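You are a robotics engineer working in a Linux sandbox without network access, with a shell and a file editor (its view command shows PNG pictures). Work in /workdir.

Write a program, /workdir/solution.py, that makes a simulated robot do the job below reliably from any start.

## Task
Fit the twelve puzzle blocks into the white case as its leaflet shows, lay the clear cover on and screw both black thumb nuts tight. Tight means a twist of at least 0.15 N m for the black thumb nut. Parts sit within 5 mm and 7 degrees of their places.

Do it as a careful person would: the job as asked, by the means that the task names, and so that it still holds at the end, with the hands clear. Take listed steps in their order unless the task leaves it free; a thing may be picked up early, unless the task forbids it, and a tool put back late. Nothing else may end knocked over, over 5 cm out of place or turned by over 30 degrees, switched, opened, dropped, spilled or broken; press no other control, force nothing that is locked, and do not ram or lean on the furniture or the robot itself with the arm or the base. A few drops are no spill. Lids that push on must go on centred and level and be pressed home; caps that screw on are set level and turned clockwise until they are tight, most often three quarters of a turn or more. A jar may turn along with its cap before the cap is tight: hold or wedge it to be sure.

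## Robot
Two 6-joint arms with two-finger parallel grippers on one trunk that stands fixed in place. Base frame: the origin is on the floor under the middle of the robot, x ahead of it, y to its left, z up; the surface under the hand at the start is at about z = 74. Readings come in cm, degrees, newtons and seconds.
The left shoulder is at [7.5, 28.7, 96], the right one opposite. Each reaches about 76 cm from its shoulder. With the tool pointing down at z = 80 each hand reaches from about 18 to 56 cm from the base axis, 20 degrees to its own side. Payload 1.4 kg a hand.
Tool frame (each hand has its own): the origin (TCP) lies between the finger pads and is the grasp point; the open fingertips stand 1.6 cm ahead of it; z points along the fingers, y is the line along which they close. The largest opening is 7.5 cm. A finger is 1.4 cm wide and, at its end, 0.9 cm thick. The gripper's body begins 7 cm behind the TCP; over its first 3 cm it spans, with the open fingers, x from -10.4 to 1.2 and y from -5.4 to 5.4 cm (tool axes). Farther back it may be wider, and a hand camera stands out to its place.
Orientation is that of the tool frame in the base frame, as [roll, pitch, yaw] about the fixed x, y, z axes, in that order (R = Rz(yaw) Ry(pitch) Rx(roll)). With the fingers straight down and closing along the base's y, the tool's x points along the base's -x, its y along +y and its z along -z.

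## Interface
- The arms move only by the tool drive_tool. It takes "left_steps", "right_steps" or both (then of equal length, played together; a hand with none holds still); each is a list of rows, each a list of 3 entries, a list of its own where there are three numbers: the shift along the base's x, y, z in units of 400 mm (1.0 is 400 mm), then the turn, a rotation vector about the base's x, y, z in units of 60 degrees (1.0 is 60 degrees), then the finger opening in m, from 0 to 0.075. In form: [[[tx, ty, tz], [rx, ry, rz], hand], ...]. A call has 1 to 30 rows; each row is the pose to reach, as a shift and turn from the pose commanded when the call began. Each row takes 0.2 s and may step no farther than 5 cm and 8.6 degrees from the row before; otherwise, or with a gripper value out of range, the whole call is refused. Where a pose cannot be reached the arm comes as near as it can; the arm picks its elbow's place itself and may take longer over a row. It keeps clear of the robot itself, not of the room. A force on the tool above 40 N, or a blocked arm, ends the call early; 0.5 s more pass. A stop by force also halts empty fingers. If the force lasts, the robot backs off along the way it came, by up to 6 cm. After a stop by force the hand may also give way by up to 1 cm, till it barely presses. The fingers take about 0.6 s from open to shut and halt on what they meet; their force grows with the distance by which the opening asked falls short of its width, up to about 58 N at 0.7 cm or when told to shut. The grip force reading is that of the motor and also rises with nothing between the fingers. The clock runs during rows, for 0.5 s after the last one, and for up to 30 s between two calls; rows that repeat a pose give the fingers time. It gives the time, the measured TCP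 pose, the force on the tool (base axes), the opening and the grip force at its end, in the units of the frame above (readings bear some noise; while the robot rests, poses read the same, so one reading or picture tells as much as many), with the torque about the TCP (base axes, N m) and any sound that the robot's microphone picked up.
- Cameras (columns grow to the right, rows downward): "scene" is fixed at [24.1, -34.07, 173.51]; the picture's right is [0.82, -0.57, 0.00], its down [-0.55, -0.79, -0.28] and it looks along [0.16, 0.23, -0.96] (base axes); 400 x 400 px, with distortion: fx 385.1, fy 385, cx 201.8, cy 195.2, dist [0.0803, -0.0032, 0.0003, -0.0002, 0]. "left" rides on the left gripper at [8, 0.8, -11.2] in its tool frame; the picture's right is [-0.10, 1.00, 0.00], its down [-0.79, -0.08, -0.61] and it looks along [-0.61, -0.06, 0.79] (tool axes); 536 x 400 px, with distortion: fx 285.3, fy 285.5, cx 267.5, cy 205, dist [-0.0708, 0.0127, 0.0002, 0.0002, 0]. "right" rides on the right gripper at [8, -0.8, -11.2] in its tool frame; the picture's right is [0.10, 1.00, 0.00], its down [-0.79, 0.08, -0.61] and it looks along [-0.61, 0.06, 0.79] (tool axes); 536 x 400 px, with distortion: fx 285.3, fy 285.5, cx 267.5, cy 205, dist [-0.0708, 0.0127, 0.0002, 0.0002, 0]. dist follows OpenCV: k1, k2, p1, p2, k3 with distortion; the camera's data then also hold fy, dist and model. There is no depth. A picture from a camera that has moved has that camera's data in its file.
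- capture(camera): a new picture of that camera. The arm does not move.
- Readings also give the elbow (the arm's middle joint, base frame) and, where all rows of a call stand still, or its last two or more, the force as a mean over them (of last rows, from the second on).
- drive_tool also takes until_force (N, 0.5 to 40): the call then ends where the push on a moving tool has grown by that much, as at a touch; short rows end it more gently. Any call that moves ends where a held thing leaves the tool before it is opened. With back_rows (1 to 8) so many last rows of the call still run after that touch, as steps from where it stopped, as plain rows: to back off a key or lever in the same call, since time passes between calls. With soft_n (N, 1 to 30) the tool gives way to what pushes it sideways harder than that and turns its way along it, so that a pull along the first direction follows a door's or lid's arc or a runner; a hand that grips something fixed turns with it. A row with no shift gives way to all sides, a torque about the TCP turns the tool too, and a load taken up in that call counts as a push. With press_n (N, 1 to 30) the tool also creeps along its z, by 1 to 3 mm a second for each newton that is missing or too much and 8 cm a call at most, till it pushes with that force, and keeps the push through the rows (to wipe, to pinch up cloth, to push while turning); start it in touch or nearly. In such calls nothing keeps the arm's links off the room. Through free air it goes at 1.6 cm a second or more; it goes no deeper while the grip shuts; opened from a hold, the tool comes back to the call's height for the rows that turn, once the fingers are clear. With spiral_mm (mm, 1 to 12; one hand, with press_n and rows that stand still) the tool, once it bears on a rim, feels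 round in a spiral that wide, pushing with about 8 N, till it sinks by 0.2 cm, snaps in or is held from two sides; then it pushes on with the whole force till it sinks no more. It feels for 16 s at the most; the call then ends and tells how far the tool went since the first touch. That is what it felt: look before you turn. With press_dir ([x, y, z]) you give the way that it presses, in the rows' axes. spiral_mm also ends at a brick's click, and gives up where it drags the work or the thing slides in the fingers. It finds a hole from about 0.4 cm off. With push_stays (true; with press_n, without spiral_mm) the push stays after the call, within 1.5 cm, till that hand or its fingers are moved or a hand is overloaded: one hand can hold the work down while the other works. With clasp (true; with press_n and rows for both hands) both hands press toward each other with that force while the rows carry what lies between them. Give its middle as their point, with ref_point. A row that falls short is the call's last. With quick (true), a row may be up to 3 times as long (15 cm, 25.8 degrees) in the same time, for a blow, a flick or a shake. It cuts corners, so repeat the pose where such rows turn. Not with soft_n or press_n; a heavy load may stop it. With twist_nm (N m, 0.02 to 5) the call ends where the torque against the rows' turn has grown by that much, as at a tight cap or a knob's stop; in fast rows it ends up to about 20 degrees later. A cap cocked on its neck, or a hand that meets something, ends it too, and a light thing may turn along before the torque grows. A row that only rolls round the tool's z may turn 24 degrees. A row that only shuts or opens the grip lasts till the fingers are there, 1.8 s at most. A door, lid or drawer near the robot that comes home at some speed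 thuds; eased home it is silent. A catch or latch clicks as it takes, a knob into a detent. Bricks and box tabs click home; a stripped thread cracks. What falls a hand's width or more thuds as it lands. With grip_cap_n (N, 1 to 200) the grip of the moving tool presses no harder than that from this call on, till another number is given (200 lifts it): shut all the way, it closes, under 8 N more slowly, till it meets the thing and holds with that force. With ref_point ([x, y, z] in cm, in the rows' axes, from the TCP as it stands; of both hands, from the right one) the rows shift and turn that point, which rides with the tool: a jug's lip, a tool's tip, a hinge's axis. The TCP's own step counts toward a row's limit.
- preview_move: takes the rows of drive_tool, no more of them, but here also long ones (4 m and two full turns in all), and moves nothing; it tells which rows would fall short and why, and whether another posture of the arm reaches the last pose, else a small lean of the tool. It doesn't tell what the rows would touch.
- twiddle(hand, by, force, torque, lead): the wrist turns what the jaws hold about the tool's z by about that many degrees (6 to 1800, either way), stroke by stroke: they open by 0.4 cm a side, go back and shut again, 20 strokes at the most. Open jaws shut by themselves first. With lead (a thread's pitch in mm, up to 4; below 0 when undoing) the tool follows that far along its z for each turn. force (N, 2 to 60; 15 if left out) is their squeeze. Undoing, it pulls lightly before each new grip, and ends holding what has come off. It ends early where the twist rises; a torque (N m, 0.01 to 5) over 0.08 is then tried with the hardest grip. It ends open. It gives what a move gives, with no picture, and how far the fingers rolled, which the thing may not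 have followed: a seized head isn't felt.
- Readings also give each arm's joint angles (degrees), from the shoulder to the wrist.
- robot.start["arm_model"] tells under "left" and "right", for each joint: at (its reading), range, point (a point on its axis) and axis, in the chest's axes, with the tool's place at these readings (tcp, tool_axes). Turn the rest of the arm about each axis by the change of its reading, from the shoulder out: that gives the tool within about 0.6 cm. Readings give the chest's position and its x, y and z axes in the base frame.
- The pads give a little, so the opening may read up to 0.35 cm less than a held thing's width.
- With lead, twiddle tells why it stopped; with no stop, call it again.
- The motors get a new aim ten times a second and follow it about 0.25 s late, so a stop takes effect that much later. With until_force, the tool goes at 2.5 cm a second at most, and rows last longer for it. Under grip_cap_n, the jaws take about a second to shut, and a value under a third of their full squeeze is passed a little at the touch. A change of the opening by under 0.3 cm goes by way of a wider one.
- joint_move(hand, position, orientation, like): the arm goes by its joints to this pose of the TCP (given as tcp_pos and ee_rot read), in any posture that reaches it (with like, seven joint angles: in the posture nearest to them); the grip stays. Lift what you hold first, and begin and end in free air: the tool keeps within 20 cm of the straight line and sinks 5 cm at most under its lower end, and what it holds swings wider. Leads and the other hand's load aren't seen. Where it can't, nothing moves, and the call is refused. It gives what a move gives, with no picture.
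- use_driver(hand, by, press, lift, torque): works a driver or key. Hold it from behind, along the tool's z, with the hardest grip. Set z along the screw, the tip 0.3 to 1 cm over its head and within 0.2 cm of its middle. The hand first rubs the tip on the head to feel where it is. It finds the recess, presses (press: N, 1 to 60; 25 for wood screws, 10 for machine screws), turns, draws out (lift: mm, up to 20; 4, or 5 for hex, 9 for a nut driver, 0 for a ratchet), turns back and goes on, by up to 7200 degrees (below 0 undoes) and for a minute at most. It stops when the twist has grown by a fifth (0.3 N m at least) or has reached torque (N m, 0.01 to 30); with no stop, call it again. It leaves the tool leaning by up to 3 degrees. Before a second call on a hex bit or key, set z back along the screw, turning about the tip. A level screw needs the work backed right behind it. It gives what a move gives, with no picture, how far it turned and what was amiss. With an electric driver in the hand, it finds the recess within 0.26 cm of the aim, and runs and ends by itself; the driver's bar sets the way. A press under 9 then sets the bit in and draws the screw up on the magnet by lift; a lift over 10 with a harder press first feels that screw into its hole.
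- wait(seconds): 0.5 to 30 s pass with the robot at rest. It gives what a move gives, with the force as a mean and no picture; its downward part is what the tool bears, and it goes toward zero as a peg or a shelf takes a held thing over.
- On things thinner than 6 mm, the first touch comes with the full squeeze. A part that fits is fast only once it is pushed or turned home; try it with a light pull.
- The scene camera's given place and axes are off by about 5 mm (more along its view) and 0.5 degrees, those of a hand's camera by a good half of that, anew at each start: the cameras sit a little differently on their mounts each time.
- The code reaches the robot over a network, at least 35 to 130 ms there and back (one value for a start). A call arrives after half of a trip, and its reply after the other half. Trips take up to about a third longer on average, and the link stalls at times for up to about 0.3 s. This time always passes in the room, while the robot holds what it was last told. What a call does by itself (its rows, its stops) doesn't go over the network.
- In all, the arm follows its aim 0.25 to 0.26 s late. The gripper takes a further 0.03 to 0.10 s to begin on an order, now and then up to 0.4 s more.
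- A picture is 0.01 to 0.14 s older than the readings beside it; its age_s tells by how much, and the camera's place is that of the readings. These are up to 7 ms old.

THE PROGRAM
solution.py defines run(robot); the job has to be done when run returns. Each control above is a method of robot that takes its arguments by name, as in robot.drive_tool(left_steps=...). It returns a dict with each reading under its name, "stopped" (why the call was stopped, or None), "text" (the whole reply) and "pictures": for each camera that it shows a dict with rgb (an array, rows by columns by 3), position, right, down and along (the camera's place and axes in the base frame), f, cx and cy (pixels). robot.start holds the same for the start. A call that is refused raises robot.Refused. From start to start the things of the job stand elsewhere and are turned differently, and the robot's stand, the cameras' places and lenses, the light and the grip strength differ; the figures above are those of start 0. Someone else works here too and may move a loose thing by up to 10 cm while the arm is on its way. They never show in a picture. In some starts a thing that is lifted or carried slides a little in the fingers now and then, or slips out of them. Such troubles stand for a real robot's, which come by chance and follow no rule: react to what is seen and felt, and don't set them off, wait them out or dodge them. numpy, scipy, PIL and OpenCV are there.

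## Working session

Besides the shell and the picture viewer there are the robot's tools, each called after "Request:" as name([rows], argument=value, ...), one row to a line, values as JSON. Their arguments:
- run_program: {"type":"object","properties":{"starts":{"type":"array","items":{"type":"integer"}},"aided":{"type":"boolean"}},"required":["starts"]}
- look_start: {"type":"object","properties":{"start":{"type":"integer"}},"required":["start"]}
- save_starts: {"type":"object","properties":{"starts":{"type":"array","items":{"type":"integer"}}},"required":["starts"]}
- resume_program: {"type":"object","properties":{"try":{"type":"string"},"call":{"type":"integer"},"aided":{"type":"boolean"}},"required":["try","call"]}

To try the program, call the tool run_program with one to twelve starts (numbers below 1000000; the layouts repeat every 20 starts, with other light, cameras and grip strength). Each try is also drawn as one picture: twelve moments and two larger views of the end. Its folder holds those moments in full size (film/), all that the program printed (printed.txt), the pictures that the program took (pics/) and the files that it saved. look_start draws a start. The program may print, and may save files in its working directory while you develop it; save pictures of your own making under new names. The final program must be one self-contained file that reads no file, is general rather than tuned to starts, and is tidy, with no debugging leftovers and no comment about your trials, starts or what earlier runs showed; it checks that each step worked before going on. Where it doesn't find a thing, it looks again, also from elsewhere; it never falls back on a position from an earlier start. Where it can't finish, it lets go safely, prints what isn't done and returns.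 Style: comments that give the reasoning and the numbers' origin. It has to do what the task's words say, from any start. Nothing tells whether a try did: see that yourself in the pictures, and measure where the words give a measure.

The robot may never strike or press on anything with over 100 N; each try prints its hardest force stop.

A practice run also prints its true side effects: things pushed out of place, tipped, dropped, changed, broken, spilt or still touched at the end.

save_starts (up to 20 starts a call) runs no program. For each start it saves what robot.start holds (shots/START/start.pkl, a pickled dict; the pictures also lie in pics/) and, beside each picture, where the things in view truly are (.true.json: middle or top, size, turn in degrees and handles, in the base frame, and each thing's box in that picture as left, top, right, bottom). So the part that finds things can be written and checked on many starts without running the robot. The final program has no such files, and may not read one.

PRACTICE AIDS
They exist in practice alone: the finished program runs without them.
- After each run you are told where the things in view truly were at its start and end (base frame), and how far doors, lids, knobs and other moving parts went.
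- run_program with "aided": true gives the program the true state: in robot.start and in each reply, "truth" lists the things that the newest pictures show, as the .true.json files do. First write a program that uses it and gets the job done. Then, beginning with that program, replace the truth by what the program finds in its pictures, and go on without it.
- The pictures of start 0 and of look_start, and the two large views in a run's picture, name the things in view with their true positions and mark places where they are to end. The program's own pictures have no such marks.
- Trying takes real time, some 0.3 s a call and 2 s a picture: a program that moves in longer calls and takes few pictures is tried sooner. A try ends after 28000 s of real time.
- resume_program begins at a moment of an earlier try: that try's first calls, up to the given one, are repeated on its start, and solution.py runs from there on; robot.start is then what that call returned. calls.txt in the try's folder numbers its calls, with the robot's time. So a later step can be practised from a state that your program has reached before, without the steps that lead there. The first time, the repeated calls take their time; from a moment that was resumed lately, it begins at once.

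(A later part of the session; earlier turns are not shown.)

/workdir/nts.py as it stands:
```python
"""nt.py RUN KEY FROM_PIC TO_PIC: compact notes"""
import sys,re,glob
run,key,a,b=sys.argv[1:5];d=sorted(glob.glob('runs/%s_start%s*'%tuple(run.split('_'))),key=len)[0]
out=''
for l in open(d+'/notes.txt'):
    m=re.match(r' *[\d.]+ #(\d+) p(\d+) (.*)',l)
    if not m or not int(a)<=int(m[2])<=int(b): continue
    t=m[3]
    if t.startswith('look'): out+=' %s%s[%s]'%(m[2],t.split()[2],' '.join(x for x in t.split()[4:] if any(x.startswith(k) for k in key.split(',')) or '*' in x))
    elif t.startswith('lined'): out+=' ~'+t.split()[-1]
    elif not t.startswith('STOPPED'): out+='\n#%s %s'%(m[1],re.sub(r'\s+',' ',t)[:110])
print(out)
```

View /workdir/v/a.png

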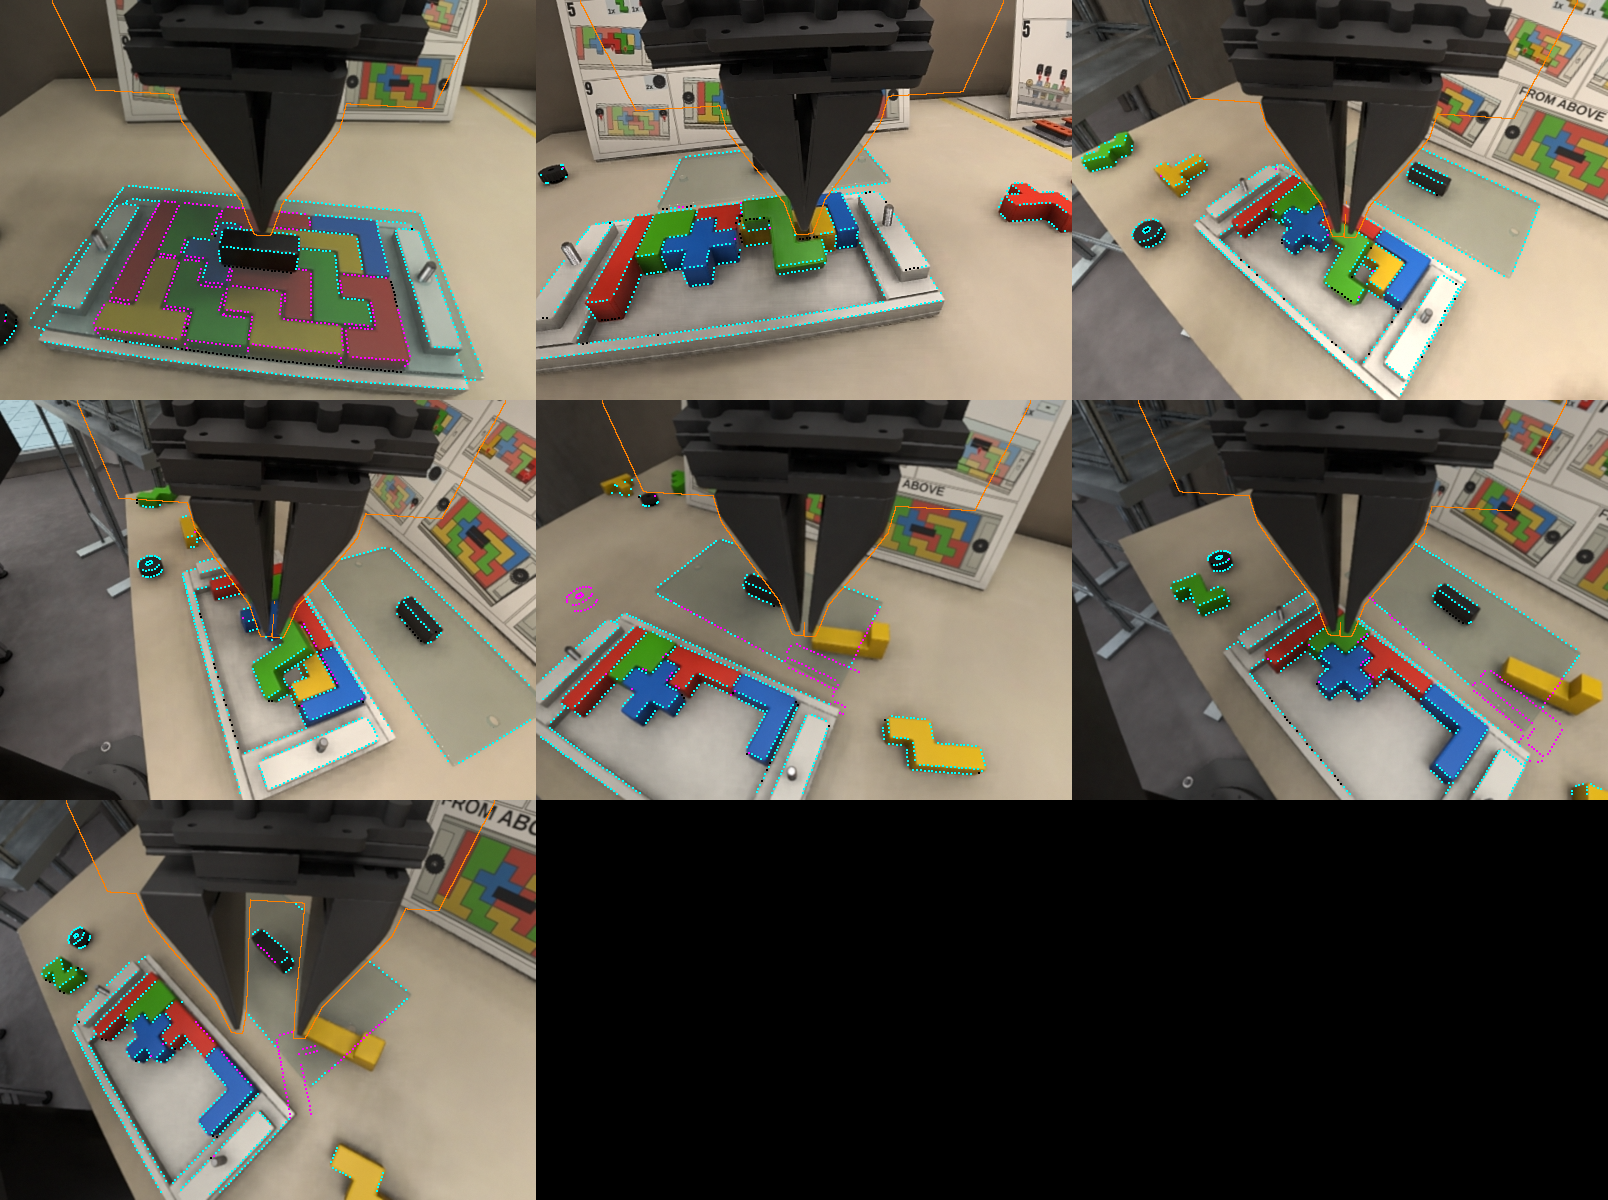

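Request:
run_program(starts=[40,43,44,45,48,51,52,53,55,56,57,59])

```text
start 40: the program ran to its end; ended at 1358 s after 685 calls; force stops 0; side effects: none; picture: runs/022_start40/film.png
truly, at the start (base frame, cm): puzzle case middle [42.4, -3.0, 75.9], turned -90.0 degrees; straight puzzle block middle [34.3, 18.0, 74.9], turned -169.0 degrees; squat puzzle block middle [50.6, 23.9, 74.9], turned 44.0 degrees; branched puzzle block middle [60.0, -23.0, 74.9], turned -90.0 degrees; corner puzzle block middle [52.9, -25.6, 74.9], turned -140.0 degrees; elbow puzzle block middle [63.6, -32.2, 74.9], turned 55.0 degrees; cross puzzle block middle [67.7, 21.1, 74.9], turned -7.0 degrees; forked puzzle block middle [43.6, -26.0, 74.9], turned -97.0 degrees; zigzag puzzle block middle [57.5, 10.5, 74.9], turned 19.0 degrees; arch puzzle block middle [45.6, -36.4, 74.9], turned 175.0 degrees; hammer puzzle block middle [40.4, 16.0, 74.9], turned -91.0 degrees; stair puzzle block middle [36.2, 27.3, 74.9], turned 60.0 degrees; stepped puzzle block middle [36.7, -34.7, 74.9], turned 168.0 degrees; window cover middle [56.5, -6.0, 75.1], turned -90.0 degrees; black thumb nut middle [33.6, 10.8, 74.7], turned 175.0 degrees; black thumb nut middle [59.9, 19.2, 74.7], turned -135.0 degrees
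truly, at the end (base frame, cm): puzzle case middle [42.0, -2.9, 75.9], turned -89.0 degrees; straight puzzle block middle [42.7, 4.3, 75.4], turned -89.0 degrees; squat puzzle block middle [44.3, 2.0, 75.4], turned -89.0 degrees; branched puzzle block middle [45.3, -2.9, 75.4], turned -89.0 degrees; corner puzzle block middle [44.5, -8.5, 75.4], turned -89.0 degrees; elbow puzzle block middle [43.8, -6.1, 75.4], turned -89.0 degrees; cross puzzle block middle [42.8, -0.5, 75.4], turned -177.0 degrees; forked puzzle block middle [41.4, -3.8, 75.4], turned -88.0 degrees; zigzag puzzle block middle [41.5, -7.0, 75.4], turned 91.0 degrees; arch puzzle block middle [39.8, -9.5, 75.4], turned -89.0 degrees; hammer puzzle block middle [39.6, 2.7, 75.4], turned -89.0 degrees; stair puzzle block middle [39.6, -0.6, 75.4], turned -89.0 degrees; stepped puzzle block middle [39.1, -4.7, 75.4], turned -89.0 degrees; window cover middle [41.9, -3.1, 77.5], turned -89.0 degrees; black thumb nut middle [42.2, -12.7, 77.5], turned 153.0 degrees; black thumb nut middle [41.9, 6.8, 77.5], turned -40.0 degrees
sim 1358 real 2716 cpu 166 pics 219

start 43: the program ran to its end; ended at 1450 s after 756 calls; force stops 0; side effects: none; picture: runs/022_start43/film.png
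truly, at the start (base frame, cm): puzzle case middle [40.0, 3.8, 75.9], turned -88.0 degrees; straight puzzle block middle [70.4, 32.3, 74.9], turned 61.0 degrees; squat puzzle block middle [33.7, 19.7, 74.9], turned -4.0 degrees; branched puzzle block middle [46.4, -26.7, 74.9], turned -122.0 degrees; corner puzzle block middle [31.4, -18.2, 74.9], turned -34.0 degrees; elbow puzzle block middle [68.7, -24.6, 74.9], turned -81.0 degrees; cross puzzle block middle [49.2, 33.9, 74.9], turned -103.0 degrees; forked puzzle block middle [40.1, -12.3, 74.9], turned -178.0 degrees; zigzag puzzle block middle [49.4, 22.3, 74.9], turned -42.0 degrees; arch puzzle block middle [39.3, -19.1, 74.9], turned 174.0 degrees; hammer puzzle block middle [58.0, 30.9, 74.9], turned 100.0 degrees; stair puzzle block middle [39.8, 23.9, 74.9], turned -84.0 degrees; stepped puzzle block middle [48.7, -17.4, 74.9], turned -96.0 degrees; window cover middle [54.5, 0.1, 75.1], turned -81.0 degrees; black thumb nut middle [39.7, 30.9, 74.7], turned -13.0 degrees; black thumb nut middle [41.0, 36.6, 74.7], turned 120.0 degrees
truly, at the end (base frame, cm): puzzle case middle [39.5, 3.7, 75.9], turned -87.0 degrees; straight puzzle block middle [39.8, 11.0, 75.4], turned 93.0 degrees; squat puzzle block middle [41.5, 8.7, 75.4], turned -88.0 degrees; branched puzzle block middle [42.5, 4.0, 75.4], turned -87.0 degrees; corner puzzle block middle [42.1, -1.8, 75.4], turned -86.0 degrees; elbow puzzle block middle [41.2, 0.5, 75.4], turned -87.0 degrees; cross puzzle block middle [40.1, 6.2, 75.4], turned -177.0 degrees; forked puzzle block middle [38.7, 2.9, 75.4], turned -86.0 degrees; zigzag puzzle block middle [38.9, -0.4, 75.4], turned -87.0 degrees; arch puzzle block middle [37.5, -2.9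, 75.4], turned -87.0 degrees; hammer puzzle block middle [36.8, 9.1, 75.4], turned -86.0 degrees; stair puzzle block middle [37.0, 6.0, 75.4], turned -87.0 degrees; stepped puzzle block middle [36.4, 2.0, 75.4], turned -86.0 degrees; window cover middle [39.4, 3.7, 77.5], turned -87.0 degrees; black thumb nut middle [40.1, -6.1, 77.5], turned -93.0 degrees; black thumb nut middle [38.9, 13.5, 77.5], turned 100.0 degrees
sim 1450 real 2831 cpu 179 pics 243

start 44: the program ran to its end; ended at 1486 s after 756 calls; force stops 0; side effects: none; picture: runs/022_start44/film.png
truly, at the start (base frame, cm): puzzle case middle [41.6, -6.9, 75.9], turned -88.0 degrees; straight puzzle block middle [71.9, 21.2, 74.9], turned -100.0 degrees; squat puzzle block middle [36.9, 26.7, 74.9], turned 145.0 degrees; branched puzzle block middle [60.6, -21.9, 74.9], turned -81.0 degrees; corner puzzle block middle [52.7, -35.3, 74.9], turned -50.0 degrees; elbow puzzle block middle [61.1, -35.2, 74.9], turned -171.0 degrees; cross puzzle block middle [45.8, 15.8, 74.9], turned -4.0 degrees; forked puzzle block middle [39.7, -25.3, 74.9], turned 155.0 degrees; zigzag puzzle block middle [53.2, 15.3, 74.9], turned -120.0 degrees; arch puzzle block middle [43.2, -34.4, 74.9], turned 48.0 degrees; hammer puzzle block middle [44.0, 25.6, 74.9], turned 97.0 degrees; stair puzzle block middle [38.6, 10.2, 74.9], turned 102.0 degrees; stepped puzzle block middle [52.2, -24.1, 74.9], turned 105.0 degrees; window cover middle [55.2, -5.2, 75.1], turned -92.0 degrees; black thumb nut middle [64.1, 26.4, 74.7], turned 62.0 degrees; black thumb nut middle [60.6, 20.9, 74.7], turned -122.0 degrees
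truly, at the end (base frame, cm): puzzle case middle [41.2, -6.9, 75.9], turned -88.0 degrees; straight puzzle block middle [41.8, 0.2, 75.4], turned -88.0 degrees; squat puzzle block middle [43.5, -2.1, 75.4], turned -88.0 degrees; branched puzzle block middle [44.4, -6.8, 75.4], turned -88.0 degrees; corner puzzle block middle [43.8, -12.5, 75.4], turned -87.0 degrees; elbow puzzle block middle [42.9, -10.2, 75.4], turned -88.0 degrees; cross puzzle block middle [42.0, -4.5, 75.4], turned 92.0 degrees; forked puzzle block middle [40.5, -7.7, 75.4], turned -88.0 degrees; zigzag puzzle block middle [40.6, -11.0, 75.4], turned 93.0 degrees; arch puzzle block middle [39.1, -13.4, 75.4], turned -88.0 degrees; hammer puzzle block middle [38.7, -1.5, 75.4], turned -88.0 degrees; stair puzzle block middle [38.9, -4.6, 75.4], turned -88.0 degrees; stepped puzzle block middle [38.2, -8.7, 75.4], turned -87.0 degrees; window cover middle [41.3, -7.0, 77.5], turned -88.0 degrees; black thumb nut middle [40.9, 2.9, 77.5], turned -113.0 degrees; black thumb nut middle [41.6, -16.7, 77.5], turned -141.0 degrees
Held up, as the Z is not where it was.
sim 1486 real 2899 cpu 213 pics 247

start 45: the program ran to its end; ended at 1698 s after 861 calls; force stops 0; side effects: none; picture: runs/022_start45/film.png
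truly, at the start (base frame, cm): puzzle case middle [36.9, -13.0, 75.9], turned -91.0 degrees; straight puzzle block middle [53.0, 9.9, 74.9], turned -100.0 degrees; squat puzzle block middle [43.6, 5.9, 74.9], turned -152.0 degrees; branched puzzle block middle [42.4, -27.7, 74.9], turned -178.0 degrees; corner puzzle block middle [48.5, -38.0, 74.9], turned -116.0 degrees; elbow puzzle block middle [58.8, -23.0, 74.9], turned 111.0 degrees; cross puzzle block middle [49.8, 16.5, 74.9], turned 107.0 degrees; forked puzzle block middle [36.3, -36.6, 74.9], turned -40.0 degrees; zigzag puzzle block middle [37.7, 13.1, 74.9], turned 12.0 degrees; arch puzzle block middle [69.8, -34.3, 74.9], turned 144.0 degrees; hammer puzzle block middle [67.0, 25.8, 74.9], turned -132.0 degrees; stair puzzle block middle [44.9, 23.7, 74.9], turned -95.0 degrees; stepped puzzle block middle [51.2, -20.3, 74.9], turned -1.0 degrees; window cover middle [56.5, -6.0, 75.1], turned -90.0 degrees; black thumb nut middle [37.5, 1.2, 74.7], turned 12.0 degrees; black thumb nut middle [35.0, 20.6, 74.7], turned 167.0 degrees
truly, at the end (base frame, cm): puzzle case middle [37.0, -13.2, 75.9], turned -90.0 degrees; straight puzzle block middle [37.8, -6.0, 75.3], turned -179.0 degrees; squat puzzle block middle [39.4, -8.5, 75.4], turned -90.0 degrees; branched puzzle block middle [40.2, -13.2, 75.4], turned -90.0 degrees; corner puzzle block middle [39.4, -18.8, 75.4], turned -90.0 degrees; elbow puzzle block middle [38.7, -16.4, 75.4], turned -90.0 degrees; cross puzzle block middle [37.8, -10.9, 75.4], turned 180.0 degrees; forked puzzle block middle [36.3, -14.0, 75.4], turned -90.0 degrees; zigzag puzzle block middle [36.3, -17.1, 75.4], turned -90.0 degrees; arch puzzle block middle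 [34.7, -19.6, 75.4], turned -90.0 degrees; hammer puzzle block middle [34.6, -7.7, 75.4], turned -90.0 degrees; stair puzzle block middle [34.6, -10.9, 75.4], turned -90.0 degrees; stepped puzzle block middle [33.9, -14.8, 75.4], turned -89.0 degrees; window cover middle [37.1, -13.1, 77.5], turned 90.0 degrees; black thumb nut middle [36.9, -3.4, 77.5], turned -10.0 degrees; black thumb nut middle [37.1, -23.0, 77.5], turned 144.0 degrees
Held up, as the I was not gripped.
Held up, as the I was not gripped.
Held up, as the I was not gripped.
Held up, as the I was not gripped.
Held up, as the I was not gripped.
Held up, as the F is not where it was.
sim 1698 real 3239 cpu 250 pics 279

start 48: the program ran to its end; ended at 685 s after 377 calls; force stops 0; side effects: none; picture: runs/022_start48/film.png
truly, at the start (base frame, cm): puzzle case middle [37.6, 9.6, 75.9], turned -83.0 degrees; straight puzzle block middle [68.0, 37.1, 74.9], turned 44.0 degrees; squat puzzle block middle [45.6, 30.7, 74.9], turned 89.0 degrees; branched puzzle block middle [44.5, -24.3, 74.9], turned 83.0 degrees; corner puzzle block middle [31.3, -8.5, 74.9], turned 109.0 degrees; elbow puzzle block middle [52.0, -15.2, 74.9], turned 3.0 degrees; cross puzzle block middle [40.0, 41.8, 74.9], turned -174.0 degrees; forked puzzle block middle [44.4, -8.5, 74.9], turned 2.0 degrees; zigzag puzzle block middle [31.7, 38.9, 74.9], turned -18.0 degrees; arch puzzle block middle [36.8, -22.3, 74.9], turned -155.0 degrees; hammer puzzle block middle [48.3, 37.0, 74.9], turned 158.0 degrees; stair puzzle block middle [31.0, 29.2, 74.9], turned -85.0 degrees; stepped puzzle block middle [52.5, -8.1, 74.9], turned 95.0 degrees; window cover middle [51.5, 9.0, 75.1], turned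 -90.0 degrees; black thumb nut middle [57.3, 35.1, 74.7], turned 4.0 degrees; black thumb nut middle [27.8, 15.2, 74.7], turned -14.0 degrees
truly, at the end (base frame, cm): puzzle case middle [39.0, 9.5, 75.9], turned -75.0 degrees; branched puzzle block middle [44.5, -24.3, 74.9], turned 83.0 degrees; corner puzzle block middle [42.5, 4.6, 75.4], turned -78.0 degrees; elbow puzzle block middle [52.0, -15.2, 74.9], turned 3.0 degrees; cross puzzle block middle [40.0, 41.8, 74.9], turned -174.0 degrees; forked puzzle block middle [44.4, -8.5, 74.9], turned 2.0 degrees; zigzag puzzle block middle [31.7, 38.9, 74.9], turned -18.0 degrees; arch puzzle block middle [36.8, -22.3, 74.9], turned -155.0 degrees; hammer puzzle block middle [48.3, 37.0, 74.9], turned 158.0 degrees; stair puzzle block middle [31.0, 29.2, 74.9], turned -85.0 degrees; stepped puzzle block middle [52.5, -8.1, 74.9], turned 95.0 degrees; window cover middle [52.1, 9.2, 75.1], turned -87.0 degrees; black thumb nut middle [27.8, 15.2, 74.7], turned -14.0 degrees; brass thumb nut middle [36.5, -28.5, 74.7], turned 0.0 degrees; clamp bar middle [44.6, -39.0, 74.4], turned -90.0 degrees; blanking block middle [44.6, -55.5, 75.2], turned 0.0 degrees
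Giving up, as a step kept failing. Not done: fit the V; fit the Y; fit the X; fit the L; fit the Z; fit the F; fit the T; fit the U; fit the N; fit the W; lay the cover on; screw the first nut tight; screw the second nut tight.
sim 685 real 1225 cpu 97 pics 118

start 51: the program ran to its end; ended at 1498 s after 748 calls; force stops 0; side effects: none; picture: runs/022_start51/film.png
truly, at the start (base frame, cm): puzzle case middle [38.6, -0.8, 75.9], turned -89.0 degrees; straight puzzle block middle [69.7, 30.4, 74.9], turned -46.0 degrees; squat puzzle block middle [53.4, 16.7, 74.9], turned -3.0 degrees; branched puzzle block middle [55.2, -20.6, 74.9], turned 121.0 degrees; corner puzzle block middle [44.4, -30.9, 74.9], turned 16.0 degrees; elbow puzzle block middle [75.2, -25.5, 74.9], turned -92.0 degrees; cross puzzle block middle [36.5, 22.1, 74.9], turned -55.0 degrees; forked puzzle block middle [39.8, -17.2, 74.9], turned -178.0 degrees; zigzag puzzle block middle [45.8, 17.2, 74.9], turned 99.0 degrees; arch puzzle block middle [36.9, -24.1, 74.9], turned 97.0 degrees; hammer puzzle block middle [47.0, 24.7, 74.9], turned -100.0 degrees; stair puzzle block middle [36.9, 31.8, 74.9], turned -157.0 degrees; stepped puzzle block middle [47.0, -18.1, 74.9], turned 61.0 degrees; window cover middle [53.6, 0.5, 75.1], turned -82.0 degrees; black thumb nut middle [56.6, 26.1, 74.7], turned -98.0 degrees; black thumb nut middle [43.9, 33.5, 74.7], turned 135.0 degrees
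truly, at the end (base frame, cm): puzzle case middle [38.8, -1.0, 75.9], turned -90.0 degrees; straight puzzle block middle [39.7, 6.3, 75.4], turned -90.0 degrees; squat puzzle block middle [41.2, 3.9, 75.4], turned -90.0 degrees; branched puzzle block middle [42.1, -1.0, 75.4], turned -90.0 degrees; corner puzzle block middle [41.2, -6.6, 75.4], turned -90.0 degrees; elbow puzzle block middle [40.5, -4.2, 75.4], turned -90.0 degrees; cross puzzle block middle [39.7, 1.4, 75.4], turned 1.0 degrees; forked puzzle block middle [38.0, -1.8, 75.4], turned -90.0 degrees; zigzag puzzle block middle [38.1, -5.0, 75.4], turned 90.0 degrees; arch puzzle block middle [36.4, -7.3, 75.4], turned -89.0 degrees; hammer puzzle block middle [36.5, 4.7, 75.4], turned -90.0 degrees; stair puzzle block middle [36.5, 1.4, 75.4], turned -90.0 degrees; stepped puzzle block middle [35.6, -2.6, 75.4], turned -90.0 degrees; window cover middle [38.8, -1.0, 77.5], turned -90.0 degrees; black thumb nut middle [38.8, 8.8, 77.5], turned -123.0 degrees; black thumb nut middle [38.8, -10.8, 77.5], turned -130.0 degrees
sim 1498 real 2895 cpu 204 pics 245

start 52: the program ran to its end; ended at 1414 s after 718 calls; force stops 0; side effects: none; picture: runs/022_start52/film.png
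truly, at the start (base frame, cm): puzzle case middle [41.5, 4.0, 75.9], turned -90.0 degrees; straight puzzle block middle [66.7, 37.3, 74.9], turned 107.0 degrees; squat puzzle block middle [39.3, 28.3, 74.9], turned 35.0 degrees; branched puzzle block middle [47.4, -27.9, 74.9], turned 86.0 degrees; corner puzzle block middle [37.4, -25.5, 74.9], turned -136.0 degrees; elbow puzzle block middle [46.7, -12.2, 74.9], turned 84.0 degrees; cross puzzle block middle [37.1, 36.5, 74.9], turned 126.0 degrees; forked puzzle block middle [33.9, -11.1, 74.9], turned 77.0 degrees; zigzag puzzle block middle [50.2, 28.2, 74.9], turned 119.0 degrees; arch puzzle block middle [40.8, -16.9, 74.9], turned 11.0 degrees; hammer puzzle block middle [45.0, 36.1, 74.9], turned -159.0 degrees; stair puzzle block middle [39.1, 20.3, 74.9], turned 86.0 degrees; stepped puzzle block middle [57.2, -18.4, 74.9], turned 55.0 degrees; window cover middle [57.3, 5.4, 75.1], turned -90.0 degrees; black thumb nut middle [57.7, 22.9, 74.7], turned -143.0 degrees; black thumb nut middle [60.6, 28.6, 74.7], turned 167.0 degrees
truly, at the end (base frame, cm): puzzle case middle [41.5, 4.2, 75.9], turned -88.0 degrees; straight puzzle block middle [42.2, 11.4, 75.4], turned 91.0 degrees; squat puzzle block middle [43.8, 9.1, 75.4], turned -89.0 degrees; branched puzzle block middle [44.7, 4.3, 75.4], turned -89.0 degrees; corner puzzle block middle [44.1, -1.4, 75.4], turned -88.0 degrees; elbow puzzle block middle [43.2, 1.1, 75.4], turned -88.0 degrees; cross puzzle block middle [42.2, 6.6, 75.4], turned 1.0 degrees; forked puzzle block middle [40.8, 3.3, 75.4], turned -89.0 degrees; zigzag puzzle block middle [40.8, 0.1, 75.4], turned 92.0 degrees; arch puzzle block middle [39.3, -2.3, 75.4],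 turned -88.0 degrees; hammer puzzle block middle [38.9, 9.7, 75.4], turned -89.0 degrees; stair puzzle block middle [39.0, 6.5, 75.4], turned -88.0 degrees; stepped puzzle block middle [38.5, 2.6, 75.4], turned -89.0 degrees; window cover middle [41.6, 4.0, 77.5], turned -88.0 degrees; black thumb nut middle [41.7, -5.6, 77.5], turned 166.0 degrees; black thumb nut middle [41.2, 13.9, 77.5], turned -96.0 degrees
sim 1414 real 2826 cpu 202 pics 234

start 53: the program ran to its end; ended at 1117 s after 525 calls; force stops 0; side effects: none; picture: runs/022_start53/film.png
truly, at the start (base frame, cm): puzzle case middle [41.5, 9.0, 75.9], turned -90.0 degrees; straight puzzle block middle [55.5, 41.6, 74.9], turned -101.0 degrees; squat puzzle block middle [38.5, 39.3, 74.9], turned 168.0 degrees; branched puzzle block middle [57.0, -6.0, 74.9], turned -82.0 degrees; corner puzzle block middle [70.7, -18.7, 74.9], turned 105.0 degrees; elbow puzzle block middle [63.1, -17.1, 74.9], turned 98.0 degrees; cross puzzle block middle [46.5, 36.9, 74.9], turned -42.0 degrees; forked puzzle block middle [53.8, -14.8, 74.9], turned 157.0 degrees; zigzag puzzle block middle [44.1, 26.3, 74.9], turned -69.0 degrees; arch puzzle block middle [46.3, -14.4, 74.9], turned 56.0 degrees; hammer puzzle block middle [52.0, 27.0, 74.9], turned 178.0 degrees; stair puzzle block middle [38.8, -9.6, 74.9], turned -116.0 degrees; stepped puzzle block middle [38.7, -22.4, 74.9], turned -179.0 degrees; window cover middle [56.5, 10.8, 75.1], turned -89.0 degrees; black thumb nut middle [37.9, 27.4, 74.7], turned 4.0 degrees; black thumb nut middle [67.5, 35.7, 74.7], turned -107.0 degrees
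truly, at the end (base frame, cm): puzzle case middle [41.5, 8.7, 75.9], turned -90.0 degrees; straight puzzle block middle [42.3, 15.9, 75.4], turned -90.0 degrees; squat puzzle block middle [43.9, 13.5, 75.4], turned -90.0 degrees; branched puzzle block middle [44.7, 8.7, 75.4], turned -91.0 degrees; corner puzzle block middle [43.8, 3.0, 75.4], turned -90.0 degrees; elbow puzzle block middle [43.0, 5.5, 75.4], turned -91.0 degrees; cross puzzle block middle [42.3, 11.2, 75.4], turned 0.0 degrees; forked puzzle block middle [40.7, 7.9, 75.4], turned -91.0 degrees; zigzag puzzle block middle [40.6, 4.7, 75.4], turned -91.0 degrees; arch puzzle block middle [39.0, 2.4, 75.4], turned -90.0 degrees; hammer puzzle block middle [39.1, 14.3, 75.4], turned -90.0 degrees; stair puzzle block middle [38.8, -9.6, 74.9], turned -116.0 degrees; stepped puzzle block middle [42.1, -15.7, 75.6], turned -140.0 degrees; window cover middle [56.5, 10.8, 75.1], turned -89.0 degrees; black thumb nut middle [37.9, 27.4, 74.7], turned 4.0 degrees; black thumb nut middle [67.5, 35.7, 74.7], turned -107.0 degrees
Held up, as the right arm did not get there (stopped in row 10 (right hand): the held thing left the tool; the commanded pose is now the measured one).
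Held up, as the N was not found.
Held up, as the N was not found.
Giving up, as a step kept failing. Not done: fit the N; fit the W; lay the cover on; screw the first nut tight; screw the second nut tight.
sim 1117 real 1950 cpu 222 pics 213

start 55: the program ran to its end; ended at 1935 s after 893 calls; force stops 0; side effects: none; picture: runs/022_start55/film.png
truly, at the start (base frame, cm): puzzle case middle [42.9, 4.6, 75.9], turned -85.0 degrees; straight puzzle block middle [72.5, 31.1, 74.9], turned -21.0 degrees; squat puzzle block middle [37.8, 37.0, 74.9], turned -111.0 degrees; branched puzzle block middle [53.8, -17.8, 74.9], turned 25.0 degrees; corner puzzle block middle [36.8, -20.9, 74.9], turned -178.0 degrees; elbow puzzle block middle [67.4, -26.1, 74.9], turned 87.0 degrees; cross puzzle block middle [41.0, 28.5, 74.9], turned -153.0 degrees; forked puzzle block middle [37.5, -11.0, 74.9], turned 84.0 degrees; zigzag puzzle block middle [51.3, 35.4, 74.9], turned 119.0 degrees; arch puzzle block middle [44.4, -15.5, 74.9], turned -85.0 degrees; hammer puzzle block middle [59.5, 33.0, 74.9], turned 67.0 degrees; stair puzzle block middle [49.5, 22.8, 74.9], turned -79.0 degrees; stepped puzzle block middle [44.9, -26.4, 74.9], turned 41.0 degrees; window cover middle [57.6, 3.1, 75.1], turned -90.0 degrees; black thumb nut middle [32.1, 4.3, 74.7], turned 138.0 degrees; black thumb nut middle [34.6, 21.1, 74.7], turned 55.0 degrees
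truly, at the end (base frame, cm): puzzle case middle [42.5, 4.6, 75.9], turned -85.0 degrees; straight puzzle block middle [42.7, 11.9, 75.4], turned 95.0 degrees; squat puzzle block middle [44.5, 9.7, 75.4], turned -85.0 degrees; branched puzzle block middle [45.7, 4.8, 75.4], turned -86.0 degrees; corner puzzle block middle [45.4, -0.8, 75.4], turned -85.0 degrees; elbow puzzle block middle [44.4, 1.6, 75.4], turned -85.0 degrees; cross puzzle block middle [43.2, 7.2, 75.4], turned -175.0 degrees; forked puzzle block middle [41.8, 3.7, 75.4], turned -85.0 degrees; zigzag puzzle block middle [42.1, 0.6, 75.4], turned 95.0 degrees; arch puzzle block middle [40.7, -2.0, 75.4], turned -85.0 degrees; hammer puzzle block middle [39.7, 10.1, 75.4], turned -85.0 degrees; stair puzzle block middle [40.1, 6.8, 75.4], turned -84.0 degrees; stepped puzzle block middle [39.6, 2.7, 75.4], turned -85.0 degrees; window cover middle [42.5, 4.7, 77.5], turned 95.0 degrees; black thumb nut middle [43.4, -5.1, 77.5], turned 115.0 degrees; black thumb nut middle [41.7, 14.4, 77.5], turned 36.0 degrees
Held up, as the second nut was not found.
Held up, as the N is not where it was.
sim 1935 real 3439 cpu 263 pics 295

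start 56: the program ran to its end; ended at 1704 s after 839 calls; force stops 0; side effects: none; picture: runs/022_start56/film.png
truly, at the start (base frame, cm): puzzle case middle [40.0, 5.3, 75.9], turned -91.0 degrees; straight puzzle block middle [56.7, 35.5, 74.9], turned 75.0 degrees; squat puzzle block middle [34.7, 27.2, 74.9], turned -115.0 degrees; branched puzzle block middle [64.2, -24.0, 74.9], turned -75.0 degrees; corner puzzle block middle [53.1, -15.5, 74.9], turned 23.0 degrees; elbow puzzle block middle [54.2, -23.8, 74.9], turned -13.0 degrees; cross puzzle block middle [50.6, 21.8, 74.9], turned 140.0 degrees; forked puzzle block middle [44.0, -12.6, 74.9], turned 18.0 degrees; zigzag puzzle block middle [42.6, 27.3, 74.9], turned 97.0 degrees; arch puzzle block middle [35.8, -12.8, 74.9], turned 64.0 degrees; hammer puzzle block middle [53.1, 29.1, 74.9], turned 88.0 degrees; stair puzzle block middle [40.0, 20.5, 74.9], turned -90.0 degrees; stepped puzzle block middle [42.7, -24.6, 74.9], turned 148.0 degrees; window cover middle [55.6, 2.8, 75.1], turned -93.0 degrees; black thumb nut middle [70.6, 30.8, 74.7], turned 144.0 degrees; black thumb nut middle [39.5, 34.2, 74.7], turned 67.0 degrees
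truly, at the end (base frame, cm): puzzle case middle [40.0, 4.8, 75.9], turned -92.0 degrees; straight puzzle block middle [41.2, 12.0, 75.4], turned 87.0 degrees; squat puzzle block middle [42.6, 9.6, 75.4], turned -93.0 degrees; branched puzzle block middle [43.2, 4.7, 75.4], turned -92.0 degrees; corner puzzle block middle [42.0, -0.9, 75.4], turned -92.0 degrees; elbow puzzle block middle [41.4, 1.5, 75.4], turned -92.0 degrees; cross puzzle block middle [40.9, 7.2, 75.4], turned -2.0 degrees; forked puzzle block middle [39.2, 4.0, 75.4], turned -92.0 degrees; zigzag puzzle block middle [39.0, 0.9, 75.4], turned 88.0 degrees; hammer puzzle block middle [37.9, 10.5, 75.4], turned -93.0 degrees; stair puzzle block middle [37.8, 7.4, 75.4], turned -92.0 degrees; window cover middle [39.9, 5.0, 77.5], turned 88.0 degrees; black thumb nut middle [40.4, 14.6, 77.5], turned -124.0 degrees; brass thumb nut middle [41.5, -33.5, 74.7], turned 0.0 degrees; clamp bar middle [49.6, -44.0, 74.4], turned -90.0 degrees; blanking block middle [49.6, -60.5, 75.2], turned 0.0 degrees
Held up, as the second nut was not found.
sim 1704 real 3151 cpu 207 pics 275

start 57: the program ran to its end; ended at 773 s after 446 calls; force stops 0; side effects: none; picture: runs/022_start57/film.png
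truly, at the start (base frame, cm): puzzle case middle [40.6, 6.6, 75.9], turned -88.0 degrees; straight puzzle block middle [37.0, 41.4, 74.9], turned 133.0 degrees; squat puzzle block middle [46.9, 24.2, 74.9], turned -171.0 degrees; branched puzzle block middle [68.9, -19.2, 74.9], turned -52.0 degrees; corner puzzle block middle [48.6, -17.2, 74.9], turned -141.0 degrees; elbow puzzle block middle [59.6, -18.1, 74.9], turned 165.0 degrees; cross puzzle block middle [67.4, 37.3, 74.9], turned 102.0 degrees; forked puzzle block middle [36.0, -12.1, 74.9], turned -175.0 degrees; zigzag puzzle block middle [37.4, 28.3, 74.9], turned 140.0 degrees; arch puzzle block middle [36.3, -19.7, 74.9], turned -165.0 degrees; hammer puzzle block middle [46.6, 33.8, 74.9], turned -73.0 degrees; stair puzzle block middle [57.4, 27.4, 74.9], turned 33.0 degrees; stepped puzzle block middle [53.4, -6.5, 74.9], turned 11.0 degrees; window cover middle [56.0, 9.2, 75.1], turned -90.0 degrees; black thumb nut middle [34.2, 21.4, 74.7], turned 36.0 degrees; black thumb nut middle [33.7, 34.8, 74.7], turned 75.0 degrees
truly, at the end (base frame, cm): puzzle case middle [42.0, 6.6, 75.9], turned -81.0 degrees; straight puzzle block middle [41.7, 13.8, 75.4], turned 99.0 degrees; squat puzzle block middle [43.4, 11.5, 75.4], turned -81.0 degrees; branched puzzle block middle [68.9, -19.2, 74.9], turned -52.0 degrees; corner puzzle block middle [45.0, 1.4, 75.4], turned -82.0 degrees; elbow puzzle block middle [59.6, -18.1, 74.9], turned 165.0 degrees; cross puzzle block middle [67.4, 37.3, 74.9], turned 102.0 degrees; forked puzzle block middle [36.0, -12.1, 74.9], turned -175.0 degrees; zigzag puzzle block middle [37.4, 28.3, 74.9], turned 140.0 degrees; arch puzzle block middle [36.3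, -19.7, 74.9], turned -165.0 degrees; hammer puzzle block middle [46.6, 33.8, 74.9], turned -73.0 degrees; stair puzzle block middle [57.4, 27.4, 74.9], turned 33.0 degrees; stepped puzzle block middle [53.4, -6.5, 74.9], turned 11.0 degrees; window cover middle [56.0, 9.2, 75.1], turned -90.0 degrees; black thumb nut middle [34.2, 21.4, 74.7], turned 36.0 degrees; black thumb nut middle [33.7, 34.8, 74.7], turned 75.0 degrees
Giving up, as a step kept failing. Not done: fit the V; fit the Y; fit the X; fit the L; fit the Z; fit the F; fit the T; fit the U; fit the N; fit the W; lay the cover on; screw the first nut tight; screw the second nut tight.
sim 773 real 1399 cpu 95 pics 143

start 59: the program ran to its end; ended at 1532 s after 748 calls; force stops 0; side effects: none; picture: runs/022_start59/film.png
truly, at the start (base frame, cm): puzzle case middle [39.9, -11.1, 75.9], turned -87.0 degrees; straight puzzle block middle [69.2, 16.7, 74.9], turned 31.0 degrees; squat puzzle block middle [44.3, 13.7, 74.9], turned 132.0 degrees; branched puzzle block middle [57.6, -31.0, 74.9], turned 101.0 degrees; corner puzzle block middle [58.1, -41.6, 74.9], turned -83.0 degrees; elbow puzzle block middle [36.8, -44.4, 74.9], turned -95.0 degrees; cross puzzle block middle [51.3, 13.8, 74.9], turned 173.0 degrees; forked puzzle block middle [40.4, -30.6, 74.9], turned 84.0 degrees; zigzag puzzle block middle [46.5, 5.1, 74.9], turned -7.0 degrees; arch puzzle block middle [48.6, -41.6, 74.9], turned -66.0 degrees; hammer puzzle block middle [34.1, 15.4, 74.9], turned -96.0 degrees; stair puzzle block middle [37.4, 5.6, 74.9], turned -75.0 degrees; stepped puzzle block middle [48.9, -29.4, 74.9], turned 87.0 degrees; window cover middle [56.3, -11.1, 75.1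], turned 91.0 degrees; black thumb nut middle [59.0, 5.3, 74.7], turned -37.0 degrees; black thumb nut middle [53.7, 6.9, 74.7], turned -25.0 degrees
truly, at the end (base frame, cm): puzzle case middle [39.7, -11.4, 75.9], turned -86.0 degrees; straight puzzle block middle [40.0, -4.2, 75.4], turned -86.0 degrees; squat puzzle block middle [41.7, -6.4, 75.4], turned -85.0 degrees; branched puzzle block middle [42.8, -11.2, 75.4], turned -86.0 degrees; corner puzzle block middle [42.4, -16.8, 75.4], turned -86.0 degrees; elbow puzzle block middle [41.5, -14.5, 75.4], turned -86.0 degrees; cross puzzle block middle [40.3, -9.0, 75.4], turned -87.0 degrees; forked puzzle block middle [38.9, -12.2, 75.4], turned -86.0 degrees; zigzag puzzle block middle [39.1, -15.5, 75.4], turned 94.0 degrees; arch puzzle block middle [37.7, -18.0, 75.4], turned -86.0 degrees; hammer puzzle block middle [36.9, -6.0, 75.4], turned -86.0 degrees; stair puzzle block middle [37.2, -9.2, 75.4], turned -87.0 degrees; stepped puzzle block middle [36.7, -13.2, 75.4], turned -87.0 degrees; window cover middle [39.6, -11.4, 77.5], turned -86.0 degrees; black thumb nut middle [39.0, -1.6, 77.5], turned 31.0 degrees; black thumb nut middle [40.4, -21.2, 77.5], turned -45.0 degrees
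Held up, as the I is not where it was.
sim 1532 real 2939 cpu 230 pics 238
```

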